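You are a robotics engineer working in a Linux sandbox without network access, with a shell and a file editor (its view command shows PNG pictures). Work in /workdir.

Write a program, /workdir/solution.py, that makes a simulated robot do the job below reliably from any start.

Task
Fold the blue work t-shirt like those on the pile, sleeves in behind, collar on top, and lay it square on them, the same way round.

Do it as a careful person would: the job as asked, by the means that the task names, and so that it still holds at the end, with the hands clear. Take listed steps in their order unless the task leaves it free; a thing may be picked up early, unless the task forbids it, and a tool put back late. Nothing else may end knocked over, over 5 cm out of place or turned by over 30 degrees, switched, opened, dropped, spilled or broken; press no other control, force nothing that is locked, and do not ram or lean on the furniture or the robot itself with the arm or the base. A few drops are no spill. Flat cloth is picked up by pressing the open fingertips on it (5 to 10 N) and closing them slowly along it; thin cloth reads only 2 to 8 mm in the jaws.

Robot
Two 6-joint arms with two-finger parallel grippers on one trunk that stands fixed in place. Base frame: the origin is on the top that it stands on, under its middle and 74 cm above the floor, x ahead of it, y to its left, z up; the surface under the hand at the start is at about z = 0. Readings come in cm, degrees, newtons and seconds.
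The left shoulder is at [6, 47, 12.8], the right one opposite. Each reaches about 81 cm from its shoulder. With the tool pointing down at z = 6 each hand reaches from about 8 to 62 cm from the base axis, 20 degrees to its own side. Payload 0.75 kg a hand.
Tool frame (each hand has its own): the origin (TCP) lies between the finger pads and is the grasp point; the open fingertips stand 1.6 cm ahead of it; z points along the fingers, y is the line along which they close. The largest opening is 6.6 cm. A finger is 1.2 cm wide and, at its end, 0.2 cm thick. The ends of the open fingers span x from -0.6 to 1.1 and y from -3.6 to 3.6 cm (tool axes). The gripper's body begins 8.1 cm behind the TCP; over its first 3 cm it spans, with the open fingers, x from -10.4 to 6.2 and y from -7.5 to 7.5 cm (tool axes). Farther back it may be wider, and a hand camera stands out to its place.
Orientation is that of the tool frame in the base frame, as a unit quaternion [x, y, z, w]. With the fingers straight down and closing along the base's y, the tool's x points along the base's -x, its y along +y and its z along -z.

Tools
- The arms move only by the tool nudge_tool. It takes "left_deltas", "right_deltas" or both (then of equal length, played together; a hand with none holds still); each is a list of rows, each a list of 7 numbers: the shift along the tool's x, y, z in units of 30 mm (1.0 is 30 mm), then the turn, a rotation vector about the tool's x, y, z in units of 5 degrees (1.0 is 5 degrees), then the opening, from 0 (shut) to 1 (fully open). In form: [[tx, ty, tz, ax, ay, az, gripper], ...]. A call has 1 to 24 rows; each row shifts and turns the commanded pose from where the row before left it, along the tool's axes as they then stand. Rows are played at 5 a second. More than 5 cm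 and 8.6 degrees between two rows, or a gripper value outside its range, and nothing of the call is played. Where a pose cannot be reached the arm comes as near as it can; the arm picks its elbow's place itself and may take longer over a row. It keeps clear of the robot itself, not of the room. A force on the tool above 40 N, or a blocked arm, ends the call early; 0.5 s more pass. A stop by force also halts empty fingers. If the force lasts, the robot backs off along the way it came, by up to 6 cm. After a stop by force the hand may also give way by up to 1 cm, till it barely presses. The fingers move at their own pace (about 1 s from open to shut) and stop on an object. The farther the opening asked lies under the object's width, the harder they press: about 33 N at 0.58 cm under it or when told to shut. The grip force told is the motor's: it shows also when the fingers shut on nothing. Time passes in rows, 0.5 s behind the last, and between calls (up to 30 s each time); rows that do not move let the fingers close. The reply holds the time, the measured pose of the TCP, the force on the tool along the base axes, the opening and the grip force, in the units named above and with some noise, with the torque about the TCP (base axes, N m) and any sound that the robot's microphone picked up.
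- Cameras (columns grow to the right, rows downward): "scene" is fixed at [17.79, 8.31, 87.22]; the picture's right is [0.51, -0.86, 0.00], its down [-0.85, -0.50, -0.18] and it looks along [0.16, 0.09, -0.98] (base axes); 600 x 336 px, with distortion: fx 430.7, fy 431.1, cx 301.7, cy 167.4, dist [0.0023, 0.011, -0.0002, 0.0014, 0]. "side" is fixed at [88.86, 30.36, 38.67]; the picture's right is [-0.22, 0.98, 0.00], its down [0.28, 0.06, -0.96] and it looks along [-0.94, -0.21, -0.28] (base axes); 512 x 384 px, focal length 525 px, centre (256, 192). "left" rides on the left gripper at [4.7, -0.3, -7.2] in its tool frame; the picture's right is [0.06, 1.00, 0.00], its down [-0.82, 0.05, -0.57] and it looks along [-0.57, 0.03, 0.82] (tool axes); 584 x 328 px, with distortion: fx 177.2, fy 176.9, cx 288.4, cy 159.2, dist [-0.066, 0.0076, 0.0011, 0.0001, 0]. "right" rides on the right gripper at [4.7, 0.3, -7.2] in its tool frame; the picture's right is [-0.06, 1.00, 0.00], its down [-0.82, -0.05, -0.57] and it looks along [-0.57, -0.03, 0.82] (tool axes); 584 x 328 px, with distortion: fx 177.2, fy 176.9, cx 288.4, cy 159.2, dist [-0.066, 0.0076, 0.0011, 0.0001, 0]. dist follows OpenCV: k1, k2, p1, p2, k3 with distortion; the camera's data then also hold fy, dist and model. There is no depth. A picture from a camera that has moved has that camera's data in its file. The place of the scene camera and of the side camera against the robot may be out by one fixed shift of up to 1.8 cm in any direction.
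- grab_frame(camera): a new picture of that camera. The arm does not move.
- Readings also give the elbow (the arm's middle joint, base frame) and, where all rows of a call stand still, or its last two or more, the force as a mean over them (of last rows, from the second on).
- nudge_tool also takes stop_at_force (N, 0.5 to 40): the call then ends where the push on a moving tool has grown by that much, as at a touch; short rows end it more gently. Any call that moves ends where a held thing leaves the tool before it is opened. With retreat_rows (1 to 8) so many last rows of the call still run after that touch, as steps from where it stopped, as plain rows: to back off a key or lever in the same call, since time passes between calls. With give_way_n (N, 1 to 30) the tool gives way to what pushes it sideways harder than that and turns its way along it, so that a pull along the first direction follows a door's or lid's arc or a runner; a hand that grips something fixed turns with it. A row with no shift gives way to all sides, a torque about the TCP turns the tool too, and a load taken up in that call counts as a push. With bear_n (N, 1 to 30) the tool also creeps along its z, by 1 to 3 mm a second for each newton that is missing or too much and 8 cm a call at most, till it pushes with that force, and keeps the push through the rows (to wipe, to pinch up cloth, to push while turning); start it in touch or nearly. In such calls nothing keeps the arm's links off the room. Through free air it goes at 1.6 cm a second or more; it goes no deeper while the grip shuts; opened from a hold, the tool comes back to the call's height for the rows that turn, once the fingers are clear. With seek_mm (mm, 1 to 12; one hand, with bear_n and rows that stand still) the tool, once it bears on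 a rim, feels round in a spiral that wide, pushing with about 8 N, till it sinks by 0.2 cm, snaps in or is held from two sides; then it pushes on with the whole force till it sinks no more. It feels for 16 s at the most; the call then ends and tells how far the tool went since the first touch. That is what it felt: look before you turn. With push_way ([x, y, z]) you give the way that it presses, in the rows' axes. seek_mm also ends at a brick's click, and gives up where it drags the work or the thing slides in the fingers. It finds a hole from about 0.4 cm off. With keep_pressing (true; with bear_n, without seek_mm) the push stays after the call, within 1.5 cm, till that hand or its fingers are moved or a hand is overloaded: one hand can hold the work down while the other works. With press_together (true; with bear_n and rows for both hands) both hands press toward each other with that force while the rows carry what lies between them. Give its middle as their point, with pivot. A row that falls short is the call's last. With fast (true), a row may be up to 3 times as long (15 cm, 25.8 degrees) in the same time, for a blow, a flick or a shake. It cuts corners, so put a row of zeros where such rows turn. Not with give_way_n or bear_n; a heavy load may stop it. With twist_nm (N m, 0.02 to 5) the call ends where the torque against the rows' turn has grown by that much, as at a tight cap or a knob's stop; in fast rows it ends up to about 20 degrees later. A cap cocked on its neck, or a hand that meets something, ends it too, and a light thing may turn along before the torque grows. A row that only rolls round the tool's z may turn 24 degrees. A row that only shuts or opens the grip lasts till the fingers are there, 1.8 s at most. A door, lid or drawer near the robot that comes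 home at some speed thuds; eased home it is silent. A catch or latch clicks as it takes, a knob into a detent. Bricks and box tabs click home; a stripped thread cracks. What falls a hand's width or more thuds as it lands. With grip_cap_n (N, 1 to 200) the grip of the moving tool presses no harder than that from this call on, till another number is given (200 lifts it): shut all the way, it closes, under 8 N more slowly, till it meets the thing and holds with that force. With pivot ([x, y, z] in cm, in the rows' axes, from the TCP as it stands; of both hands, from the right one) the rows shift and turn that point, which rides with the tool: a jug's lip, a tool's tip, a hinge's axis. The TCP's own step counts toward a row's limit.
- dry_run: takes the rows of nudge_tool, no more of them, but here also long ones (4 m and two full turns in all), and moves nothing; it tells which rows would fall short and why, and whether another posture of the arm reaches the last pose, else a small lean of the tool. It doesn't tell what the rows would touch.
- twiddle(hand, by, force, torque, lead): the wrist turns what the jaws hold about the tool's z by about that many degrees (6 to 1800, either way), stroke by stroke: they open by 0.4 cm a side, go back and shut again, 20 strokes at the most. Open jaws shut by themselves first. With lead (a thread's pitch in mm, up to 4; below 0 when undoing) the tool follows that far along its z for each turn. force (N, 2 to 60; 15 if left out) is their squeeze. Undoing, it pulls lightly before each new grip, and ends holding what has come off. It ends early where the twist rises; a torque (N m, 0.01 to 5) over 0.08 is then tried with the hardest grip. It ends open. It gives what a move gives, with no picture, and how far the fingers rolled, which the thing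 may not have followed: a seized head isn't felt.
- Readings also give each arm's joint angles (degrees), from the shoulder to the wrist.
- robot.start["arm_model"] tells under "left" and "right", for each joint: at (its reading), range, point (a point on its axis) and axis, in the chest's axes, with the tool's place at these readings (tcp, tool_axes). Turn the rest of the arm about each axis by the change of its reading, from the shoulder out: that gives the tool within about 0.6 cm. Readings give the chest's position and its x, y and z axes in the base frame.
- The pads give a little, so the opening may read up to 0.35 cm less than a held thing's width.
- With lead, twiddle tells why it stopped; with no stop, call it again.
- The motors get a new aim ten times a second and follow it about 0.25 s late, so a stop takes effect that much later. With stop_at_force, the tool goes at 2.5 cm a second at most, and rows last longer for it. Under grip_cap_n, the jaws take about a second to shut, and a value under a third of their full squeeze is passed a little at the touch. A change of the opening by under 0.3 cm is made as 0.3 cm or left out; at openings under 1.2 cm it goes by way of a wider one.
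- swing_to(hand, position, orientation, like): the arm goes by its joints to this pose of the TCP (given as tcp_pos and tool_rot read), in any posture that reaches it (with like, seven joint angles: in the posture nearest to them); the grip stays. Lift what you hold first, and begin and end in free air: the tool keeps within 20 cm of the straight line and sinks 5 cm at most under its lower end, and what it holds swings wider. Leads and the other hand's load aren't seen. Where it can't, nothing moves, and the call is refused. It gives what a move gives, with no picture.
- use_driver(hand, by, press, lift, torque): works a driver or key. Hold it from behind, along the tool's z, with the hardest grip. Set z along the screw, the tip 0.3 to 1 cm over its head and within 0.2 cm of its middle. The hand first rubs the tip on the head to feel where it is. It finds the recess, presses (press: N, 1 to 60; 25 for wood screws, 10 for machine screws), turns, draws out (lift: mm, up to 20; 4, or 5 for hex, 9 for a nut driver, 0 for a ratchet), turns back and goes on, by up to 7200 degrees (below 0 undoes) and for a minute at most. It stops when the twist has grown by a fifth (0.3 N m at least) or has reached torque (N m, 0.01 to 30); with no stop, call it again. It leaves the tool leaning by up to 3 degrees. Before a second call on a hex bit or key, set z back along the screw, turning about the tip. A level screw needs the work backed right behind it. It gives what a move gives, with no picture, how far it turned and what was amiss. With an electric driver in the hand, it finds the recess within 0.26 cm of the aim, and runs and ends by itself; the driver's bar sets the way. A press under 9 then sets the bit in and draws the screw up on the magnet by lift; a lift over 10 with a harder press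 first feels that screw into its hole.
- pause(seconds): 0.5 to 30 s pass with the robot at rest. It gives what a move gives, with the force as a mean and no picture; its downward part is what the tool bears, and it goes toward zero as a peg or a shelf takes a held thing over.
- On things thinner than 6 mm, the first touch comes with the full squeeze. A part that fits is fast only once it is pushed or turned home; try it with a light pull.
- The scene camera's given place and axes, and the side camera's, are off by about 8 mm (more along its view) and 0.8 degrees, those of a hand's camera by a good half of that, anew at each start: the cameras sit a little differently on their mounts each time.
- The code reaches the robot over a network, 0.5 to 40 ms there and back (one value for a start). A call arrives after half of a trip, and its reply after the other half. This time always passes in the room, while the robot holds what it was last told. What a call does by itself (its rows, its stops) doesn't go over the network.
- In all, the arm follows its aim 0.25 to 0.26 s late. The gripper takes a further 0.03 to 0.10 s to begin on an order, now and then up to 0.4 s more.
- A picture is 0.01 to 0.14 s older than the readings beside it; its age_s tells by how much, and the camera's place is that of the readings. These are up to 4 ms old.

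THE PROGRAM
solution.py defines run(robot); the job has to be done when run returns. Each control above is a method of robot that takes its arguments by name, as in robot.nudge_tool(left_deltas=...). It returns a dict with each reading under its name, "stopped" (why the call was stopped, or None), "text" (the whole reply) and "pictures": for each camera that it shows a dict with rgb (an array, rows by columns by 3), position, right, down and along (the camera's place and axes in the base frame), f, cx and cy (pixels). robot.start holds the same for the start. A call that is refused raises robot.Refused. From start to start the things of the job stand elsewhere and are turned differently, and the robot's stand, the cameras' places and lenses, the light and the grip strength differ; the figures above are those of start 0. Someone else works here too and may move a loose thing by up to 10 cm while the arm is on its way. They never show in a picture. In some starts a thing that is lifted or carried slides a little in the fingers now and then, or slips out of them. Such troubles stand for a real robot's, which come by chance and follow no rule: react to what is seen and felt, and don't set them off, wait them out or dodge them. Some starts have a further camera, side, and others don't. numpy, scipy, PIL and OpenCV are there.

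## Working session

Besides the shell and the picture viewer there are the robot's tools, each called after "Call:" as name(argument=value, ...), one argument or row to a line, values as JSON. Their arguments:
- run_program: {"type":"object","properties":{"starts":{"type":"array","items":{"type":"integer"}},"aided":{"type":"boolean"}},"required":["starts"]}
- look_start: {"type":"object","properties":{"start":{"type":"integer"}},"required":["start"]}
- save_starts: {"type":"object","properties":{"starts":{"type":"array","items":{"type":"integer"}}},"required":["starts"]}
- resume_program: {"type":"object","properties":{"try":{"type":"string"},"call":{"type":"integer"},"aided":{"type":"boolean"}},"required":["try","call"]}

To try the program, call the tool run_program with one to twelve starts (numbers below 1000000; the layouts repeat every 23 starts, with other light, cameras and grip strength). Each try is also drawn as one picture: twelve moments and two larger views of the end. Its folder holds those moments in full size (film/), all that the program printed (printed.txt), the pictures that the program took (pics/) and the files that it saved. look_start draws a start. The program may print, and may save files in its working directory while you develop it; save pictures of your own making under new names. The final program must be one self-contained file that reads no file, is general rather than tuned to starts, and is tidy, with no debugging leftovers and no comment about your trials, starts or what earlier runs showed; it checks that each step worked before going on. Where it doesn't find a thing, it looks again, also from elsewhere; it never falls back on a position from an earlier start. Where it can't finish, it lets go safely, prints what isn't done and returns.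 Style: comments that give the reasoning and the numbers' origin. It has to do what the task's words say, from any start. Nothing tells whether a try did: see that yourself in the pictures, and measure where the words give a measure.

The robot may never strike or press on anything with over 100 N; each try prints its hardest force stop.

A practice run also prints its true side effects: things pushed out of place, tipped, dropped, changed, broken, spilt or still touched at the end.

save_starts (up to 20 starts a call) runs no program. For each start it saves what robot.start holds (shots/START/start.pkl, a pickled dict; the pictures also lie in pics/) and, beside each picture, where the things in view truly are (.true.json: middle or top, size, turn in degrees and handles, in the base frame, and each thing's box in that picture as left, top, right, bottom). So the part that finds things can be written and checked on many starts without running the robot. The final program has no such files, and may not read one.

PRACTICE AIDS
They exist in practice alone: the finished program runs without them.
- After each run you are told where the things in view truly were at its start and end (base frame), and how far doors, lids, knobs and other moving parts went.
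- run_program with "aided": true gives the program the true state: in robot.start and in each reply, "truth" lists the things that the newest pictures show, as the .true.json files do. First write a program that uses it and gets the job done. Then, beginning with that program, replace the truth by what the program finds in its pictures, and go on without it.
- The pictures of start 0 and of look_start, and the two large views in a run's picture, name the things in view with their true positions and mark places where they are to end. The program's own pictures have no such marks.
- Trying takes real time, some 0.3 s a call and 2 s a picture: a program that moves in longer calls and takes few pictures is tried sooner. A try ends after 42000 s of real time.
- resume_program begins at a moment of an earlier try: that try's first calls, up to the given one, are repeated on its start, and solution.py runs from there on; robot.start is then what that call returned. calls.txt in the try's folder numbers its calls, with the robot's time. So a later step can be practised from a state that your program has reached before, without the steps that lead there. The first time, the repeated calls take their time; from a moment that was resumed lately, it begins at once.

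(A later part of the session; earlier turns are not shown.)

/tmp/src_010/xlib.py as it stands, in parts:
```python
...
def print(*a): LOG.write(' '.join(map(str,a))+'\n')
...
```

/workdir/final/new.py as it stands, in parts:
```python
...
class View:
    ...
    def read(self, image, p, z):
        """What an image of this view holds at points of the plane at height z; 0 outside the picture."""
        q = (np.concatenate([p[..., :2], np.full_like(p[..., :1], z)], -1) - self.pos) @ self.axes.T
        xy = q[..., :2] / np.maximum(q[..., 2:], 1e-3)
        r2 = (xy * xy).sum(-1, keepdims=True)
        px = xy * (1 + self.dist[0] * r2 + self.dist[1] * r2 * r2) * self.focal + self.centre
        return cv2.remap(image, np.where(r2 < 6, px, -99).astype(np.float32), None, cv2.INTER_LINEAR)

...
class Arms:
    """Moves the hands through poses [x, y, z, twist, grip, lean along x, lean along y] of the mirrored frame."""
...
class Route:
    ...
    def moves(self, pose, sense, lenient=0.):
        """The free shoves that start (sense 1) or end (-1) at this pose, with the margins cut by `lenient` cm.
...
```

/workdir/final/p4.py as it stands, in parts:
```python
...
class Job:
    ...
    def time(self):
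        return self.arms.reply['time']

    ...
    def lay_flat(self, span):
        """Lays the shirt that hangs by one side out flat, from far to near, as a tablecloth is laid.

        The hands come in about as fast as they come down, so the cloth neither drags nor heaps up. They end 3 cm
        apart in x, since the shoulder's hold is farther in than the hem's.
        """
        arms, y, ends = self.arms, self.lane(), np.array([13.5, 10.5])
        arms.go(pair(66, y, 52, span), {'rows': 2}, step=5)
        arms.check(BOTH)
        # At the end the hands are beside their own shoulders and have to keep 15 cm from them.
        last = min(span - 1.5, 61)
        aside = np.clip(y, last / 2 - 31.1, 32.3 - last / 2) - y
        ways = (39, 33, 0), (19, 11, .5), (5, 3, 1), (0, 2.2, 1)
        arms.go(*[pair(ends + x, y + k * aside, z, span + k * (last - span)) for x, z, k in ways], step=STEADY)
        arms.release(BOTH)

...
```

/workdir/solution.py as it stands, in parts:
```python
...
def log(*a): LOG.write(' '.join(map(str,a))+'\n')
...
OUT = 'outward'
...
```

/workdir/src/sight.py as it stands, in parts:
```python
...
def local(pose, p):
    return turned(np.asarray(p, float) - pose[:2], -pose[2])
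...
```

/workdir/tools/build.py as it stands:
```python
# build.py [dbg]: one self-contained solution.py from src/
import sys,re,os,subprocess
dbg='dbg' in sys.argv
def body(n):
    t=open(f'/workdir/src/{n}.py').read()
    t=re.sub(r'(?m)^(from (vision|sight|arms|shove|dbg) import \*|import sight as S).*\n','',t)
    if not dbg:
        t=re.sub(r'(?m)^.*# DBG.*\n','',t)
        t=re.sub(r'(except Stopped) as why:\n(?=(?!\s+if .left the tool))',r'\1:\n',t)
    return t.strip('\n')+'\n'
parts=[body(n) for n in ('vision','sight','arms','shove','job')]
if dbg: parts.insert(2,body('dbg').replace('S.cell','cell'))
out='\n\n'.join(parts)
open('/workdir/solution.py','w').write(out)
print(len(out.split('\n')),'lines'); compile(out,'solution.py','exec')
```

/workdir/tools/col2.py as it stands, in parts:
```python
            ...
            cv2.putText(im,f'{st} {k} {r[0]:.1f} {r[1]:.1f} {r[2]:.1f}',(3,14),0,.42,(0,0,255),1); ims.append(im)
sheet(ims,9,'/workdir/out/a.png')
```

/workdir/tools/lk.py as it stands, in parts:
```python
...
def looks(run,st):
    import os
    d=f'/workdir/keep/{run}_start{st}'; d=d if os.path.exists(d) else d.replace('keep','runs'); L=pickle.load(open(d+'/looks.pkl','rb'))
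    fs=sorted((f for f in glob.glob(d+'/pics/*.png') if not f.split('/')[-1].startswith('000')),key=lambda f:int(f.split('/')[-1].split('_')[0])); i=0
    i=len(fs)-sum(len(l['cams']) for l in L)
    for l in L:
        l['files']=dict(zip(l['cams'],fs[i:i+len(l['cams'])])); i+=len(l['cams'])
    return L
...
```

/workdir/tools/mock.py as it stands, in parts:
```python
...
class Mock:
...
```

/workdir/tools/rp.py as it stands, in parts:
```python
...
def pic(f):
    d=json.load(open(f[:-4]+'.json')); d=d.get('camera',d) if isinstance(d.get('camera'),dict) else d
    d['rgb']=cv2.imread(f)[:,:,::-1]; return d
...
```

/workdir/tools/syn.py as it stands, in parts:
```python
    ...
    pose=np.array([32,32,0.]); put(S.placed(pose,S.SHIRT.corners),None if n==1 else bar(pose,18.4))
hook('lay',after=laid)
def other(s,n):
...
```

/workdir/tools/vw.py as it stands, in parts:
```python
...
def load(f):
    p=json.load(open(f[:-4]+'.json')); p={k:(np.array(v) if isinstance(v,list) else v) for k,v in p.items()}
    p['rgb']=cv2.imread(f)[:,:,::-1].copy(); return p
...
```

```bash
        """Makes both side folds on the pile, and lays the shirt again, corrected, until it is right or six times."""
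        arms = self.arms
        carry, middle, held = rod(arms)
        turn, v = held + wrap(goal[2] - pose[2]), -local(pose, middle)[1]
        apart = np.linalg.norm(arms.pose[P][:2] - arms.pose[N][:2])
        # The far fold forms where the hanging cloth meets the pile. `aside` moves each hand's outward stroke: the
        # sleeve at P's end lands earlier than the seam at N's. `dip` holds P that much higher than N.
        aside, dip = np.array([.2, -3.6]), 1.

        def over(u, z, share, lean=0.):
            skew = turn + share * np.degrees((aside[1] - aside[0]) / apart)
            centre = spot(goal, 0, v) + (u + share * aside.mean()) * heading(turn - 90)
            way = carry(centre, PILE_TOP + z, skew, 1.3, TOE_IN, lean)
            for h in BOTH:
                way[h][2] += SIGN[h] * share * dip / 2
            return way

        # The far cuff hangs 51 cm below the holds and the far fold 28. The hands rise toward the shirt's middle, so
        # that it peels off the table without dragging.
        lifted = [carry(middle + out * heading(held - 90), z, held, 1.3, TOE_IN)
                  for out, z in ((0, 10), (9, 40), (10, 56))]
        self.on_pile = True
        for count in range(6):
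            arms.go(*lifted, over(-7.3, 51, 1), {'rows': 4}, step=4.5, ease=LONG)
            arms.check(BOTH)
            # Outward and down lays the far sleeve up to the pile's edge; back and down lays the chest over it. The
            # fingers lean more and more, so that they can be drawn out of the near fold at the end.
            arms.go(over(2.8, 42, 1), over(13, 33, 1), {'rows': 1}, step=3.5, ease=LONG)
            try:
                arms.go(over(3, 23, .5, 10), over(-3.3, 11.5, 0, 25), over(-9.2, 5, 0, 32), over(-13.2, 2.8, 0, 32),
                        {'rows': 1}, step=3.5, ease=LONG)
            except Stopped:
                # A stop just above the pile only means that the shirt is down.
                if max(arms.pose[h][2] for h in BOTH) > PILE_TOP + 6:
                    raise
            # The limits start well inside the task's and widen, since no lay can be had back once it is lifted.
            beyond, slant, rough = self.judge_lay()
            if max(*np.abs(beyond) / .9, abs(slant) / 4.2, rough / SMOOTH) < 1 + .17 * count or count == 5:
                break
            # 1 cm of dip over the rod's 22 cm turns the hanging shirt by 2.5 degrees, and moves the fold at P's end.
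            change = np.clip(dip - .4 * slant * (abs(slant) > 2), 0, 5) - dip
            aside, dip = np.clip(aside - 1.3 * (beyond + [.4 * change, 0]), -10, 4), dip + change
            lifted = over(-11, 8, 0, 28), over(-4, 26, .5, 5), over(-7.3, 53, 1)
        arms.release(BOTH)

    def pat(self):
        """Presses the far fold, which stands as a roll, down to about the thickness of the cloth in it."""
        def at(v, z):
            return {P: [*spot(self.neck, 11, v), PILE_TOP + z, OUTWARD, .6, 0, 0]}

        self.arms.go({P: [None, None, 25], N: LOOKOUT[N]}, at(32, 14))
        for v in 32, 21, 10:
            self.arms.go(at(v, 8), at(v, 5), {**at(v, 1.6), 'step': 2}, {'rows': 2}, at(v, 8))

    def flaw(self, views):
        """What is wrong with the shirt as it lies on the pile, or None.

        The task allows 2.5 cm at the edges and 1.5 cm of anything sticking out. The first fold has to do better, as
        the pictures tell these only to about 1 cm; each further one gets more leeway.
        """
        leeway = 1 + .17 * min(self.folded, 3)
        self.folded += 1
        centre, neck = pose_at(self.neck, 0, FOLDED_LENGTH / 2), self.neck_by_print(views, PILE_TOP + 2.5)
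        if neck is None:
            return 'the chest is not on top'
        off = np.r_[local(centre, spot(neck, 0, FOLDED_LENGTH / 2)), neck[2] - centre[2]]
        if misfit(off, [0, 0, -1], [1.7, 2, 5]) > leeway:
            return 'the shirt is not square with the one below'

        # The pile is 28.6 by 37.2 cm over all.
        cloth = Plan(views, self.table, PILE_TOP + 1.5, solid=True).cloth
        parts = ndimage.label(cloth)[0]
        covered = local(centre, GRID[cloth & (parts == sample(parts, [centre[:2]])[0])]) @ SIDES.T
        if not len(covered) or max(np.percentile(covered, 99.8, axis=0) - [14.3, 14.3, 18.6, 18.6]) > 1.4 * leeway:
            return 'the shirt sticks out over the pile'
        if roughness(self.plan_on_pile(views[:1]), self.neck, -12.5, 4) > SMOOTH * leeway:
            return 'the shirt is creased'
        return None

    def fold(self, views):
        """From any state of the table to the shirt on the pile; tells what is wrong with it there, or None."""
        guess = self.double(self.spread(self.make_room(views)))
        self.lay_on_pile(*insist(self.take_doubled, guess))
        attempt(self.pat)
        return self.flaw(self.views())

    # When a step has not worked

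    def put_down(self):
        """Hangs the shirt from N clear of everything, and lowers it on the side away from the pile."""
        arms, y = self.arms, -20 * np.sign(self.pile[1])
        arms.go({N: [None, None, arms.at_least(N, 25), None, 0, 0, 0]},
                *[{N: [*p, OUTWARD]} for p in ((28, -10, 72), (32, y, 55), (30, y, 12))], step=6)
        arms.release([N])

    def take_off_pile(self):
        """Takes the shirt in N: by a part that lies on the table if there is one, else by its top."""
        views = self.views()
        if self.plan(views, solid=True).area > 300:
            self.take_corner(views)
            return
        self.face_pile()
        self.arms.pinch({P: pose_at(self.pile, 0, 5)}, z=PILE_TOP + .4, gap=.7)
        self.mirror()

    def recover(self):
        """Leaves the shirt in N alone if the pile is out of its way, else on the table."""
        arms, far = self.arms, self.far_edge()
        held = [h for h in BOTH if arms.holds(h)]
        # Nothing is let go near the table's edge.
        if any(arms.pose[h][0] > far - 10 for h in held):
            arms.go({h: [min(arms.pose[h][0], far - 14), None, arms.at_least(h, 15)] for h in held}, step=6)
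        if held == [P]:
            self.mirror()
        for h in [P] if held else BOTH:
            if arms.grip(h) < 1:
                arms.release([h], up=4)
            arms.go({h: [max(15, arms.pose[h][0]), None, arms.at_least(h, 22)]}, {h: LOOKOUT[h]})
        if self.on_pile and not held:
            self.take_off_pile()
        if arms.holds(N) and abs(self.pile[1]) < 44:
            self.put_down()
        self.on_pile = False

    def fold_again(self):
        self.recover()
        if self.arms.holds(N):
            self.lay_from_corner()
        views = self.views()
        self.refind_pile(views)
        return self.fold(views)

    def let_go(self):
        """Lays down on the table whatever a hand still holds."""
        if any(self.arms.holds(h) for h in BOTH):
            self.recover()
        if self.arms.holds(N):
            self.put_down()

    def return_pile(self):
        """To half of the 5 cm and 30 degrees that a thing may end out of place. The hands end at their lookouts."""
        self.slide_pile(self.home, [2.3, 2.3, 14], self.views())


def attempt(step, *arguments):
    """Runs a step; gives its result and None, or None and why it broke off.

    Where a picture shows none of what a step looks for, numpy raises on the empty selection; that counts too.
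    """
    try:
        return step(*arguments), None
    except (Stopped, ValueError, IndexError) as stop:
        return None, str(stop)


def insist(step, *arguments):
    """Runs a step, up to three times if it breaks off."""
    for _ in range(3):
        result, trouble = attempt(step, *arguments)
        if not trouble:
            return result
    raise Stopped(trouble)


def run(robot):
    job = Job(robot)
    views, trouble = attempt(insist, job.survey)
    if trouble:
        print('The shirt is not folded:', trouble)
        return

    flaw, trouble = attempt(job.fold, views)
    for _ in range(24):
        if not (flaw or trouble) or job.time() > (LAST_REFOLD if flaw else PATIENCE):
            break
        print(f'Beginning again after {job.time():.0f} s:', flaw or trouble)
        flaw, trouble = attempt(job.fold_again)
    attempt(insist, job.let_go)
    if flaw or trouble:
        print('The shirt is not folded neatly on the pile:', flaw or trouble)

    _, trouble = attempt(insist, job.return_pile)
    if trouble:
        print('The pile is not back in its place:', trouble)
EOF
cat p1.py p2.py p3.py p4.py > new.py && python -c "compile(open('new.py').read(),'x','exec')" && wc -l new.py && awk 'length>120{print FILENAME": "FNR": "length}' new.py
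```

```text
1713 new.py
```

```bash
cd /workdir && sed -i 's/have to keep 15 cm from them/have to keep 16 cm from them/' final/p4.py && cat > tools/mk.sh <<'EOF'
cd /workdir/final && cat p1.py p2.py p3.py p4.py > new.py && awk 'length>120{print FILENAME": "FNR": "length}' new.py
EOF
sh tools/mk.sh; cp solution.py bak/solution_029_dbg.py; python tools/build.py && cp solution.py final/old.py && cp bak/solution_029_dbg.py solution.py
cat > tools/replay.py <<'EOF'
"""replay.py RUN START MODULE OUT: recorded pictures and readings through a program; saves its commands"""
import sys,re,importlib.util,time; sys.path[:0]=['/workdir/tools','/workdir/src']
from mock import *
from lk import looks
from rp import pic
run,st,mod,out=sys.argv[1:5]
os.makedirs('/tmp/replay',exist_ok=True); os.chdir('/tmp/replay')
sp=importlib.util.spec_from_file_location('sol',mod); J=importlib.util.module_from_spec(sp); sp.loader.exec_module(J)
L=[l for l in looks(run,st) if l['tag'] not in('hang','above','before','end','final')]
pics=[(c,f) for l in L for c,f in l['files'].items()]
lines=open(f'/workdir/keep/{run}_start{st}/log.txt').read().split('\n'); moves=[]
for i,l in enumerate(lines):
    if l.startswith('t='):
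        ex=lines[i+1] if lines[i+1].startswith('    >>') else ''
        nxt=[x for x in lines[i+1:i+3] if x.startswith('STOPPED')]
        moves.append((float(l[2:].split()[0]),{h:(eval(e),float(o)) for h,e,o in re.findall(r'([PN])\[.*?\] t\d+ e(\[.*?\]) F\[.*?\] o([\d.]+)',l)},ex))
class End(BaseException): pass
calls=[]; A=[]
i0=J.Arms.__init__
def init(s,r): i0(s,r); A.append(s)
J.Arms.__init__=init
class R(Mock):
    def nudge_tool(s,**k):
        calls.append(k); r=dict(Mock.nudge_tool(s,**k))
        if not moves: raise End('moves')
        t,hs,ex=moves.pop(0); a=A[0]
        if {a.name[h]+'_deltas' for h in hs}!=set(k)-{'fast'}: raise End('other hands')
        for h,(e,o) in hs.items(): s.err[a.name[h]]=(np.array(e)*[1,a.side,1],o)
        for n,(e,o) in s.err.items(): r[n+'_tcp_pos']=(np.array(r[n+'_tcp_pos'])+e).tolist(); r[n+'_opening']=o
        r['time']=t; r['text']=ex
        if 'left the tool' in ex or 'force on the tool' in ex: r['stopped']=ex
        return r
    def grab_frame(s,camera):
        calls.append(camera)
        if not pics or pics[0][0]!=camera: raise End('other picture')
        return {'pictures':{camera:pic(pics.pop(0)[1])}}
r=R(int(st)%23); r.err={}; t0=time.time()
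try: J.run(r); why='returned'
except End as e: why=str(e)
print(st,os.path.basename(mod),why,'calls',len(calls),'left',len(moves),len(pics),f'{time.time()-t0:.0f}s')
pickle.dump(calls,open(out,'wb'))
EOF
cat > tools/cmp.py <<'EOF'
import sys,pickle,numpy as np
a,b=(pickle.load(open(f,'rb')) for f in sys.argv[1:3]); worst=0
for i,(x,y) in enumerate(zip(a,b)):
    if isinstance(x,str) or isinstance(y,str):
        if x!=y: print('differs at',i,x,y); break
    else:
        if set(x)!=set(y) or any(np.shape(x[k])!=np.shape(y[k]) for k in x): print('shape at',i); break
        worst=max(worst,*[np.abs(np.array(x[k],float)-np.array(y[k],float)).max() for k in x])
print('  lengths',len(a),len(b),'worst',worst)
EOF
ls shots | tr '\n' ' '; for s in 117 124; do (timeout 280 python tools/replay.py 029 $s /workdir/final/old.py /tmp/o$s.pkl 2>&1 | tail -3 | cut -c1-200) & (timeout 280 python tools/replay.py 029 $s /workdir/final/new.py /tmp/n$s.pkl 2>&1 | tail -5 | cut -c1-200); wait; python tools/cmp.py /tmp/o$s.pkl /tmp/n$s.pkl; done
```

```text
1224 lines
0 1 10 11 12 13 14 15 16 17 18 19 2 20 21 22 3 4 5 6 7 8 9   File "<frozen importlib._bootstrap_external>", line 1156, in get_code
  File "<frozen importlib._bootstrap_external>", line 1214, in get_data
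FileNotFoundError: [Errno 2] No such file or directory: '/workdir/final/old.py'
A push on the pile broke off:     >> ['stopped in row 7 (right hand): the force on the tool passed its limit at 44 N (the readings are from after the stop); the commanded pose is now the measured one'
117 new.py returned calls 131 left 0 0 21s
  File "<frozen importlib._bootstrap_external>", line 1156, in get_code
  File "<frozen importlib._bootstrap_external>", line 1214, in get_data
FileNotFoundError: [Errno 2] No such file or directory: '/workdir/final/old.py'
124 new.py returned calls 112 left 0 0 16sTraceback (most recent call last):
  File "/workdir/tools/build.py", line 15, in <module>
    print(len(out.split('\n')),'lines'); compile(out,'solution.py','exec')
                                         ~~~~~~~^^^^^^^^^^^^^^^^^^^^^^^^^^
  File "solution.py", line 772
    back, z = a.pose[hand][:2] - 3 * heading(a.pose[hand][3] - twist), max(4, a.pose[hand][2])
    ^^^^
IndentationError: expected an indented block after 'except' statement on line 771
Traceback (most recent call last):
  File "/workdir/tools/cmp.py", line 2, in <module>
    a,b=(pickle.load(open(f,'rb')) for f in sys.argv[1:3]); worst=0
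    ^^^
  File "/workdir/tools/cmp.py", line 2, in <genexpr>
    a,b=(pickle.load(open(f,'rb')) for f in sys.argv[1:3]); worst=0
                     ~~~~^^^^^^^^
FileNotFoundError: [Errno 2] No such file or directory: '/tmp/o117.pkl'
Traceback (most recent call last):
  File "/workdir/tools/cmp.py", line 2, in <module>
    a,b=(pickle.load(open(f,'rb')) for f in sys.argv[1:3]); worst=0
    ^^^
  File "/workdir/tools/cmp.py", line 2, in <genexpr>
    a,b=(pickle.load(open(f,'rb')) for f in sys.argv[1:3]); worst=0
                     ~~~~^^^^^^^^
FileNotFoundError: [Errno 2] No such file or directory: '/tmp/o124.pkl'
```

```bash
cd /workdir && python - <<'EOF'
import re
def body(n):
    t=open(f'/workdir/src/{n}.py').read()
    t=re.sub(r'(?m)^(from (vision|sight|arms|shove|dbg) import \*|import sight as S).*\n','',t)
    return re.sub(r'(?m)^( *).*# DBG.*\n',lambda m:m[1]+'pass\n' if 'STOPPED' in m[0] and 'flaw' not in m[0] else '',t)
open('final/old.py','w').write('\n'.join(body(n) for n in ('vision','sight','arms','shove','job')))
EOF
cmp solution.py bak/solution_029_dbg.py; for s in 117 116 118 121 122 128 153; do (timeout 280 python tools/replay.py 029 $s /workdir/final/old.py /tmp/o$s.pkl 2>&1 | tail -1 | cut -c1-200) & (timeout 280 python tools/replay.py 029 $s /workdir/final/new.py /tmp/n$s.pkl 2>&1 | tail -4 | cut -c1-130); wait; python tools/cmp.py /tmp/o$s.pkl /tmp/n$s.pkl; done
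```

```text
solution.py bak/solution_029_dbg.py differ: byte 17427, line 318
A push on the pile broke off:     >> ['stopped in row 7 (right hand): the force on the tool passed its limit at 44 N (the readings
117 new.py returned calls 131 left 0 0 23s
117 old.py returned calls 131 left 0 0 24s
  lengths 131 131 worst 1.5461682298878454e-05
Beginning again after 342 s: the shirt is not square with the one below
A push on the pile broke off:     >> ['stopped in row 6 (left hand): the force on the tool passed its limit at 42 N (the readings 
116 new.py other hands calls 230 left 137 45 27s
116 old.py other hands calls 230 left 137 45 28s
  lengths 230 230 worst 4.2139844447230956e-07
118 old.py other hands calls 175 left 7 12 21s
Beginning again after 100 s: the shirt has slipped out
Beginning again after 167 s: the pinch is empty
Beginning again after 375 s: the shirt is not square with the one below
118 new.py other hands calls 175 left 7 12 22s
  lengths 175 175 worst 4.919479786869019e-07
Beginning again after 280 s: the shirt is not square with the one below
121 new.py other hands calls 229 left 96 52 23s
121 old.py other hands calls 229 left 96 52 25s
  lengths 229 229 worst 7.149094972680459e-07
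Beginning again after 252 s: the shirt is not square with the one below
122 new.py returned calls 320 left 0 0 36s
122 old.py returned calls 320 left 0 0 40s
  lengths 320 320 worst 1.3424573086062708e-05
Beginning again after 317 s: the shirt is not square with the one below
Beginning again after 521 s: the pinch is empty
128 new.py moves calls 357 left 0 0 33s
128 old.py moves calls 357 left 0 0 35s
  lengths 357 357 worst 6.112278208014743e-07
Beginning again after 56 s:     >> ['stopped in row 5 (right hand): the held thing left the tool; the commanded pose is now the me
Beginning again after 674 s: the shirt is not square with the one below
153 new.py other hands calls 340 left 10 15 34s
153 old.py other hands calls 340 left 10 15 35s
  lengths 340 340 worst 6.218071872954312e-07
```

```bash
cd /workdir && cp final/new.py solution.py && cat > tools/unused.py <<'EOF'
import ast,re,sys,collections
src=open('/workdir/solution.py').read(); t=ast.parse(src)
load=collections.Counter(); defs=set()
for n in ast.walk(t):
    if isinstance(n,ast.Name): (load.update([n.id]) if isinstance(n.ctx,ast.Load) else defs.add(n.id))
    elif isinstance(n,ast.Attribute): (load.update([n.attr]) if isinstance(n.ctx,ast.Load) else defs.add(n.attr))
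    elif isinstance(n,(ast.FunctionDef,ast.ClassDef)): defs.add(n.name)
    elif isinstance(n,ast.alias): defs.add(n.asname or n.name)
print('never used:',sorted(d for d in defs if not load[d]))
import builtins
for f in ast.walk(t):
    if isinstance(f,ast.FunctionDef):
        st={n.id for n in ast.walk(f) if isinstance(n,ast.Name) and isinstance(n.ctx,ast.Store)}|{a.arg for a in f.args.args}
        ld={n.id for n in ast.walk(f) if isinstance(n,ast.Name) and isinstance(n.ctx,ast.Load)}
        if st-ld-{'_'}: print(f.name,st-ld-{'_'})
args={a.arg for f in ast.walk(t) if isinstance(f,ast.arguments) for a in f.args+[f.vararg,f.kwarg] if a}|{h.name for h in ast.walk(t) if isinstance(h,ast.ExceptHandler)}
print('undefined:',{n.id for n in ast.walk(t) if isinstance(n,ast.Name)}-defs-args-set(dir(builtins)))
own={n.attr for n in ast.walk(t) if isinstance(n,ast.Attribute) and ast.unparse(n.value) in('self','arms','self.arms','plan','view','job','route')}
print('attrs undefined:',own-defs)
EOF
python tools/unused.py; sed -e "s/hook('lay',/hook('lay_flat',/" tools/syn.py > tools/syn2.py; for s in 15 2; do (timeout 500 python tools/syn2.py $s /workdir/solution.py 2>&1 | tail -12 | cut -c1-420 > /tmp/syn$s.txt) & done; wait; cat /tmp/syn15.txt /tmp/syn2.txt
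```

```text
never used: ['_', '__init__', 'run']
undefined: set()
attrs undefined: set()
push_pile 1 4; push_pile 2 10; push_pile 3 19; take_corner 1 31; take_tail 1 36; find_shoulder 1 57; free_tip 1 61; take_tail 2 70; find_shoulder 2 90; free_tip 2 94; take_tail 3 95; take_tail 4 113; find_shoulder 3 133; hang_by_side 1 137; change_sides 1 145; lay_flat 1 150; hang_by_side 2 161; change_sides 2 170; hang_by_side 3 178; lay_flat 2 187; double 1 196; push_pile 4 219; push_pile 5 228; push_pile 6 239; la
recover 1 369; take_off_pile 1 370; put_down 1 374; push_pile 7 385; push_pile 8 392; push_pile 9 403; take_corner 2 416; take_tail 5 420; find_shoulder 4 441; hang_by_side 4 445; lay_flat 3 454; double 2 464; push_pile 10 483; push_pile 11 492; push_pile 12 503; lay_on_pile 2 566; judge_lay 6 578; judge_lay 7 589; judge_lay 8 599; judge_lay 9 609; judge_lay 10 620; pat 2 622; flaw 2 633; Beginning again after 633 s:
recover 2 633; take_off_pile 2 635; put_down 2 639; push_pile 13 649; push_pile 14 657; push_pile 15 668; The shirt is not folded neatly on the pile: the shirt has not come to lie flat in time
push_pile 16 680; push_pile 17 690; 
END 698.0000000000001 [31.08946185 17.16481676 97.76782184] [30.6, 16.7, 4.9] 99.0
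push_pile 1 4; push_pile 2 14; take_corner 1 24; take_tail 1 29; find_shoulder 1 49; free_tip 1 53; take_tail 2 62; find_shoulder 2 82; free_tip 2 86; take_tail 3 87; take_tail 4 105; find_shoulder 3 125; hang_by_side 1 129; change_sides 1 138; lay_flat 1 143; hang_by_side 2 153; change_sides 2 163; hang_by_side 3 171; lay_flat 2 180; double 1 189; push_pile 3 211; push_pile 4 219; push_pile 5 226; lay_on_pile 1 292;
recover 1 359; take_off_pile 1 361; put_down 1 365; push_pile 6 375; push_pile 7 385; take_corner 2 393; take_tail 5 399; find_shoulder 4 419; hang_by_side 4 423; lay_flat 3 432; double 2 441; push_pile 8 460; push_pile 9 469; lay_on_pile 2 535; judge_lay 6 547; judge_lay 7 557; judge_lay 8 568; judge_lay 9 578; judge_lay 10 589; pat 2 591; flaw 2 602; push_pile 10 602; push_pile 11 611; 
END 619.5000000000001 [  30.01037568  -14.86275413 -106.76619574] [30.1, -15.1, 4.9] -106.0
```

Call:
run_program(
  starts=[161,166,171,172,173,175,177,178,179,181,182,167],
)

```text
start 161: the program ran to its end; ended at 210 s after 107 calls; force stops 0; side effects: none; picture: runs/030_start161/film.png
truly, at the start (base frame, cm): blue work t-shirt middle [41.1, 7.0, 4.4], its own corners (two of the hem, then the upper outer ends) [[38.7, 0.5, 0.1], [48.7, 18.9, 0.8], [49.0, 8.7, 0.1], [46.2, 5.9, 0.1]], the middle of its top edge [50.9, 9.6, 0.1], 14% lying open; folded blue t-shirt middle [36.8, 60.7, 4.9], turned 93.0 degrees; folded blue t-shirt middle [35.8, 59.5, 2.9], turned 94.0 degrees; folded blue t-shirt middle [36.2, 60.4, 0.9], turned 92.0 degrees
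truly, at the end (base frame, cm): blue work t-shirt middle [37.8, 60.1, 7.1], its own corners (two of the hem, then the upper outer ends) [[24.8, 55.3, 6.0], [23.0, 63.9, 6.0], [33.5, 55.0, 6.0], [30.5, 57.9, 6.3]], the middle of its top edge [20.1, 58.6, 6.1], 28% lying open; folded blue t-shirt middle [36.4, 59.8, 4.9], turned 96.0 degrees; folded blue t-shirt middle [34.8, 58.3, 2.9], turned 97.0 degrees; folded blue t-shirt middle [35.2, 58.8, 0.9], turned 95.0 degrees

start 166: the program ran to its end; ended at 302 s after 164 calls; force stops 1, the hardest at 40 N; side effects: none; picture: runs/030_start166/film.png
truly, at the start (base frame, cm): blue work t-shirt middle [39.6, -20.9, 4.4], its own corners (two of the hem, then the upper outer ends) [[37.7, -27.6, 0.1], [46.3, -8.4, 0.8], [47.4, -18.6, 0.1], [44.8, -21.6, 0.1]], the middle of its top edge [49.1, -17.6, 0.1], 14% lying open; folded blue t-shirt middle [31.1, 20.2, 4.9], turned 78.0 degrees; folded blue t-shirt middle [30.0, 20.1, 2.9], turned 79.0 degrees; folded blue t-shirt middle [30.7, 20.3, 0.9], turned 76.0 degrees
truly, at the end (base frame, cm): blue work t-shirt middle [32.5, 17.9, 7.1], its own corners (two of the hem, then the upper outer ends) [[17.8, 18.8, 6.0], [22.7, 27.3, 6.0], [28.9, 15.9, 6.0], [27.3, 18.6, 6.6]], the middle of its top edge [16.6, 25.1, 6.2], 29% lying open
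A push on the pile broke off: stopped in row 5 (left hand): the force on the tool passed its limit at 40 N (the readings are from after the stop); the commanded pose is now the measured one

start 171: the program ran to its end; ended at 409 s after 213 calls; force stops 0; side effects: none; picture: runs/030_start171/film.png
truly, at the start (base frame, cm): blue work t-shirt middle [39.1, -16.7, 4.4], its own corners (two of the hem, then the upper outer ends) [[37.4, -23.5, 0.1], [45.5, -4.1, 0.9], [46.8, -14.3, 0.1], [44.3, -17.4, 0.1]], the middle of its top edge [48.6, -13.3, 0.1], 14% lying open; folded blue t-shirt middle [35.8, 28.4, 4.9], turned 88.0 degrees; folded blue t-shirt middle [34.5, 27.9, 2.9], turned 89.0 degrees; folded blue t-shirt middle [35.2, 28.8, 0.9], turned 86.0 degrees
truly, at the end (base frame, cm): blue work t-shirt middle [36.5, 27.7, 7.1], its own corners (two of the hem, then the upper outer ends) [[21.3, 22.3, 6.0], [21.7, 32.0, 6.0], [34.7, 22.6, 6.0], [30.6, 28.2, 6.4]], the middle of its top edge [18.9, 27.7, 6.2], 28% lying open; folded blue t-shirt middle [34.6, 28.1, 4.9], turned 94.0 degrees; folded blue t-shirt middle [33.0, 27.5, 2.9], turned 93.0 degrees; folded blue t-shirt middle [33.3, 28.2, 0.9], turned 91.0 degrees

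start 172: the program ran to its end; ended at 582 s after 302 calls; force stops 0; side effects: none; picture: runs/030_start172/film.png
truly, at the start (base frame, cm): blue work t-shirt middle [38.2, -12.9, 4.4], its own corners (two of the hem, then the upper outer ends) [[39.4, -19.8, 0.1], [39.0, 1.2, 0.8], [44.3, -7.5, 0.1], [43.3, -11.3, 0.1]], the middle of its top edge [45.5, -5.9, 0.1], 13% lying open; folded blue t-shirt middle [28.6, 17.7, 4.9], turned 85.0 degrees; folded blue t-shirt middle [27.4, 17.6, 2.9], turned 86.0 degrees; folded blue t-shirt middle [28.1, 18.5, 0.9], turned 83.0 degrees
truly, at the end (base frame, cm): blue work t-shirt middle [28.5, 16.0, 7.0], its own corners (two of the hem, then the upper outer ends) [[17.0, 13.4, 6.4], [15.4, 23.4, 6.0], [23.8, 12.6, 6.0], [23.2, 19.2, 6.4]], the middle of its top edge [10.1, 17.1, 6.2], 29% lying open
Beginning again after 186 s: the cross fold is out of place
Beginning again after 254 s: the shirt has slipped out

start 173: the program ran to its end; ended at 243 s after 129 calls; force stops 0; side effects: none; picture: runs/030_start173/film.png
truly, at the start (base frame, cm): blue work t-shirt middle [24.9, 26.9, 4.4], its own corners (two of the hem, then the upper outer ends) [[23.2, 33.7, 0.1], [25.1, 12.8, 0.8], [19.2, 21.1, 0.1], [20.0, 25.0, 0.1]], the middle of its top edge [18.2, 19.4, 0.1], 13% lying open; folded blue t-shirt middle [27.1, -13.5, 4.9], turned -92.0 degrees; folded blue t-shirt middle [28.4, -13.0, 2.9], turned -91.0 degrees; folded blue t-shirt middle [27.8, -13.9, 0.9], turned -94.0 degrees
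truly, at the end (base frame, cm): blue work t-shirt middle [25.4, -13.0, 7.1], its own corners (two of the hem, then the upper outer ends) [[39.7, -12.0, 6.9], [38.4, -21.1, 6.0], [28.4, -11.7, 7.0], [30.6, -16.1, 6.0]], the middle of its top edge [43.4, -14.6, 6.1], 29% lying open

start 175: the program ran to its end; ended at 899 s after 447 calls; force stops 1, the hardest at 40 N; side effects: none; picture: runs/030_start175/film.png
truly, at the start (base frame, cm): blue work t-shirt middle [22.0, 23.3, 4.4], its own corners (two of the hem, then the upper outer ends) [[22.9, 30.2, 0.1], [17.1, 10.1, 0.8], [14.6, 20.0, 0.1], [16.7, 23.3, 0.1]], the middle of its top edge [13.0, 18.7, 0.1], 14% lying open; folded blue t-shirt middle [28.6, -18.3, 4.9], turned -93.0 degrees; folded blue t-shirt middle [29.8, -18.0, 2.9], turned -92.0 degrees; folded blue t-shirt middle [29.2, -18.9, 0.9], turned -95.0 degrees
truly, at the end (base frame, cm): blue work t-shirt middle [27.3, -17.4, 7.1], its own corners (two of the hem, then the upper outer ends) [[41.4, -15.8, 6.1], [41.6, -25.6, 6.0], [31.9, -17.9, 6.4], [32.0, -22.1, 6.0]], the middle of its top edge [45.0, -19.2, 6.3], 28% lying open
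Beginning again after 239 s: the shirt is not square with the one below
Beginning again after 366 s: the pinch is empty
A push on the pile broke off: stopped in row 3 (right hand): the force on the tool passed its limit at 40 N (the readings are from after the stop); the commanded pose is now the measured one

start 177: the program ran to its end; ended at 1343 s after 683 calls; force stops 1, the hardest at 42 N; side effects: none; picture: runs/030_start177/film.png
truly, at the start (base frame, cm): blue work t-shirt middle [35.9, 14.9, 4.4], its own corners (two of the hem, then the upper outer ends) [[36.8, 7.9, 0.1], [37.2, 28.9, 0.8], [42.2, 20.0, 0.1], [41.0, 16.2, 0.1]], the middle of its top edge [43.4, 21.6, 0.1], 14% lying open
truly, at the end (base frame, cm): blue work t-shirt middle [37.3, 63.7, 7.0], its own corners (two of the hem, then the upper outer ends) [[27.1, 58.8, 6.0], [21.2, 69.0, 6.1], [33.9, 61.0, 6.0], [31.3, 62.8, 6.5]], the middle of its top edge [18.8, 63.9, 6.1], 30% lying open; folded blue t-shirt middle [36.4, 63.7, 4.9], turned 91.0 degrees; folded blue t-shirt middle [34.9, 63.4, 2.9], turned 92.0 degrees; folded blue t-shirt middle [35.3, 63.9, 0.9], turned 91.0 degrees
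Beginning again after 220 s: the shirt is not square with the one below
Beginning again after 661 s: stopped in row 4 (right hand): the held thing left the tool; the commanded pose is now the measured one
Beginning again after 754 s: the cross fold is out of place
Beginning again after 1103 s: stopped in row 10 (right hand): the force on the tool passed its limit at 42 N (the readings are from after the stop); the commanded pose is now the measured one

start 178: the program ran to its end; ended at 681 s after 347 calls; force stops 0; side effects: none; picture: runs/030_start178/film.png
truly, at the start (base frame, cm): blue work t-shirt middle [39.8, -12.8, 4.4], its own corners (two of the hem, then the upper outer ends) [[37.9, -19.5, 0.1], [46.6, -0.4, 0.8], [47.6, -10.6, 0.1], [45.0, -13.6, 0.1]], the middle of its top edge [49.4, -9.6, 0.1], 14% lying open; folded blue t-shirt middle [31.7, 23.7, 4.9], turned 98.0 degrees; folded blue t-shirt middle [30.9, 22.5, 2.9], turned 99.0 degrees; folded blue t-shirt middle [31.3, 22.9, 0.9], turned 96.0 degrees
truly, at the end (base frame, cm): blue work t-shirt middle [34.3, 21.9, 7.1], its own corners (two of the hem, then the upper outer ends) [[22.7, 18.5, 6.0], [18.3, 29.4, 6.0], [32.4, 18.7, 6.0], [26.8, 20.9, 6.0]], the middle of its top edge [16.3, 19.5, 6.1], 29% lying open; folded blue t-shirt middle [32.2, 21.6, 4.9], turned 96.0 degrees
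Beginning again after 195 s: the shirt is not square with the one below

start 179: the program ran to its end; ended at 225 s after 128 calls; force stops 2, the hardest at 52 N; side effects: none; picture: runs/030_start179/film.png
truly, at the start (base frame, cm): blue work t-shirt middle [23.9, 25.2, 4.4], its own corners (two of the hem, then the upper outer ends) [[23.3, 32.1, 0.1], [22.2, 11.2, 0.8], [17.5, 20.3, 0.1], [18.8, 24.0, 0.1]], the middle of its top edge [16.2, 18.7, 0.1], 14% lying open; folded blue t-shirt middle [24.9, -21.7, 4.9], turned -94.0 degrees; folded blue t-shirt middle [26.2, -21.5, 2.9], turned -93.0 degrees; folded blue t-shirt middle [25.6, -22.4, 0.9], turned -95.0 degrees
truly, at the end (base frame, cm): blue work t-shirt middle [22.7, -22.5, 7.2], its own corners (two of the hem, then the upper outer ends) [[36.9, -20.0, 6.0], [36.2, -31.3, 6.5], [27.5, -22.3, 6.4], [25.7, -26.4, 6.0]], the middle of its top edge [40.8, -23.4, 6.1], 28% lying open; folded blue t-shirt middle [24.9, -22.8, 4.9], turned -97.0 degrees
A push on the pile broke off: stopped in row 19 (left hand): the force on the tool passed its limit at 40 N (the readings are from after the stop); the commanded pose is now the measured one
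A push on the pile broke off: stopped in row 5 (right hand): the force on the tool passed its limit at 52 N (the readings are from after the stop); the commanded pose is now the measured one

start 181: the program ran to its end; ended at 420 s after 200 calls; force stops 0; side effects: none; picture: runs/030_start181/film.png
truly, at the start (base frame, cm): blue work t-shirt middle [32.1, -16.7, 4.4], its own corners (two of the hem, then the upper outer ends) [[32.4, -23.7, 0.1], [34.6, -2.8, 0.8], [38.9, -12.1, 0.1], [37.3, -15.8, 0.1]], the middle of its top edge [40.2, -10.7, 0.1], 14% lying open; folded blue t-shirt middle [30.9, 23.5, 4.9], turned 102.0 degrees; folded blue t-shirt middle [30.1, 22.7, 2.9], turned 103.0 degrees; folded blue t-shirt middle [30.4, 23.2, 0.9], turned 101.0 degrees
truly, at the end (base frame, cm): blue work t-shirt middle [32.5, 23.8, 7.0], its own corners (two of the hem, then the upper outer ends) [[23.4, 14.1, 6.6], [19.1, 23.6, 6.0], [29.3, 17.2, 6.6], [28.6, 20.4, 6.5]], the middle of its top edge [15.5, 16.8, 6.1], 30% lying open; folded blue t-shirt middle [30.5, 23.4, 4.9], turned 110.0 degrees

start 182: the program ran to its end; ended at 210 s after 109 calls; force stops 0; side effects: none; picture: runs/030_start182/film.png
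truly, at the start (base frame, cm): blue work t-shirt middle [29.8, 10.6, 4.4], its own corners (two of the hem, then the upper outer ends) [[27.1, 4.2, 0.1], [37.9, 22.2, 0.9], [37.8, 11.9, 0.1], [34.9, 9.3, 0.1]], the middle of its top edge [39.6, 12.7, 0.1], 14% lying open; folded blue t-shirt middle [36.0, 62.8, 4.9], turned 97.0 degrees; folded blue t-shirt middle [35.0, 61.5, 2.9], turned 98.0 degrees
truly, at the end (base frame, cm): blue work t-shirt middle [36.9, 63.0, 7.0], its own corners (two of the hem, then the upper outer ends) [[25.2, 52.4, 6.6], [24.7, 63.6, 6.0], [29.9, 59.2, 6.0], [32.1, 59.5, 6.5]], the middle of its top edge [19.9, 58.4, 6.0], 29% lying open; folded blue t-shirt middle [36.0, 62.9, 4.9], turned 99.0 degrees; folded blue t-shirt middle [35.2, 62.3, 2.9], turned 102.0 degrees; folded blue t-shirt middle [35.5, 62.7, 0.9], turned 100.0 degrees

start 167: the program ran to its end; ended at 552 s after 282 calls; force stops 1, the hardest at 59 N; side effects: none; picture: runs/030_start167/film.png
truly, at the start (base frame, cm): blue work t-shirt middle [27.3, 21.1, 4.4], its own corners (two of the hem, then the upper outer ends) [[23.9, 15.0, 0.1], [36.7, 31.7, 0.8], [35.4, 21.5, 0.1], [32.2, 19.2, 0.1]], the middle of its top edge [37.3, 22.1, 0.1], 14% lying open; folded blue t-shirt middle [30.9, 70.3, 4.9], turned 84.0 degrees; folded blue t-shirt middle [29.7, 70.4, 2.9], turned 85.0 degrees; folded blue t-shirt middle [30.4, 71.2, 0.9], turned 82.0 degrees
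truly, at the end (base frame, cm): blue work t-shirt middle [31.4, 72.5, 7.1], its own corners (two of the hem, then the upper outer ends) [[18.1, 66.3, 6.0], [17.8, 76.7, 6.0], [28.0, 70.4, 6.0], [25.2, 72.5, 6.7]], the middle of its top edge [13.8, 71.8, 6.2], 30% lying open; folded blue t-shirt middle [30.3, 73.0, 4.9], turned 91.0 degrees; folded blue t-shirt middle [29.2, 71.9, 2.9], turned 92.0 degrees
Beginning again after 197 s: the shirt is creased
A push on the pile broke off: stopped in row 6 (left hand): the force on the tool passed its limit at 59 N (the readings are from after the stop); the commanded pose is now the measured one
```

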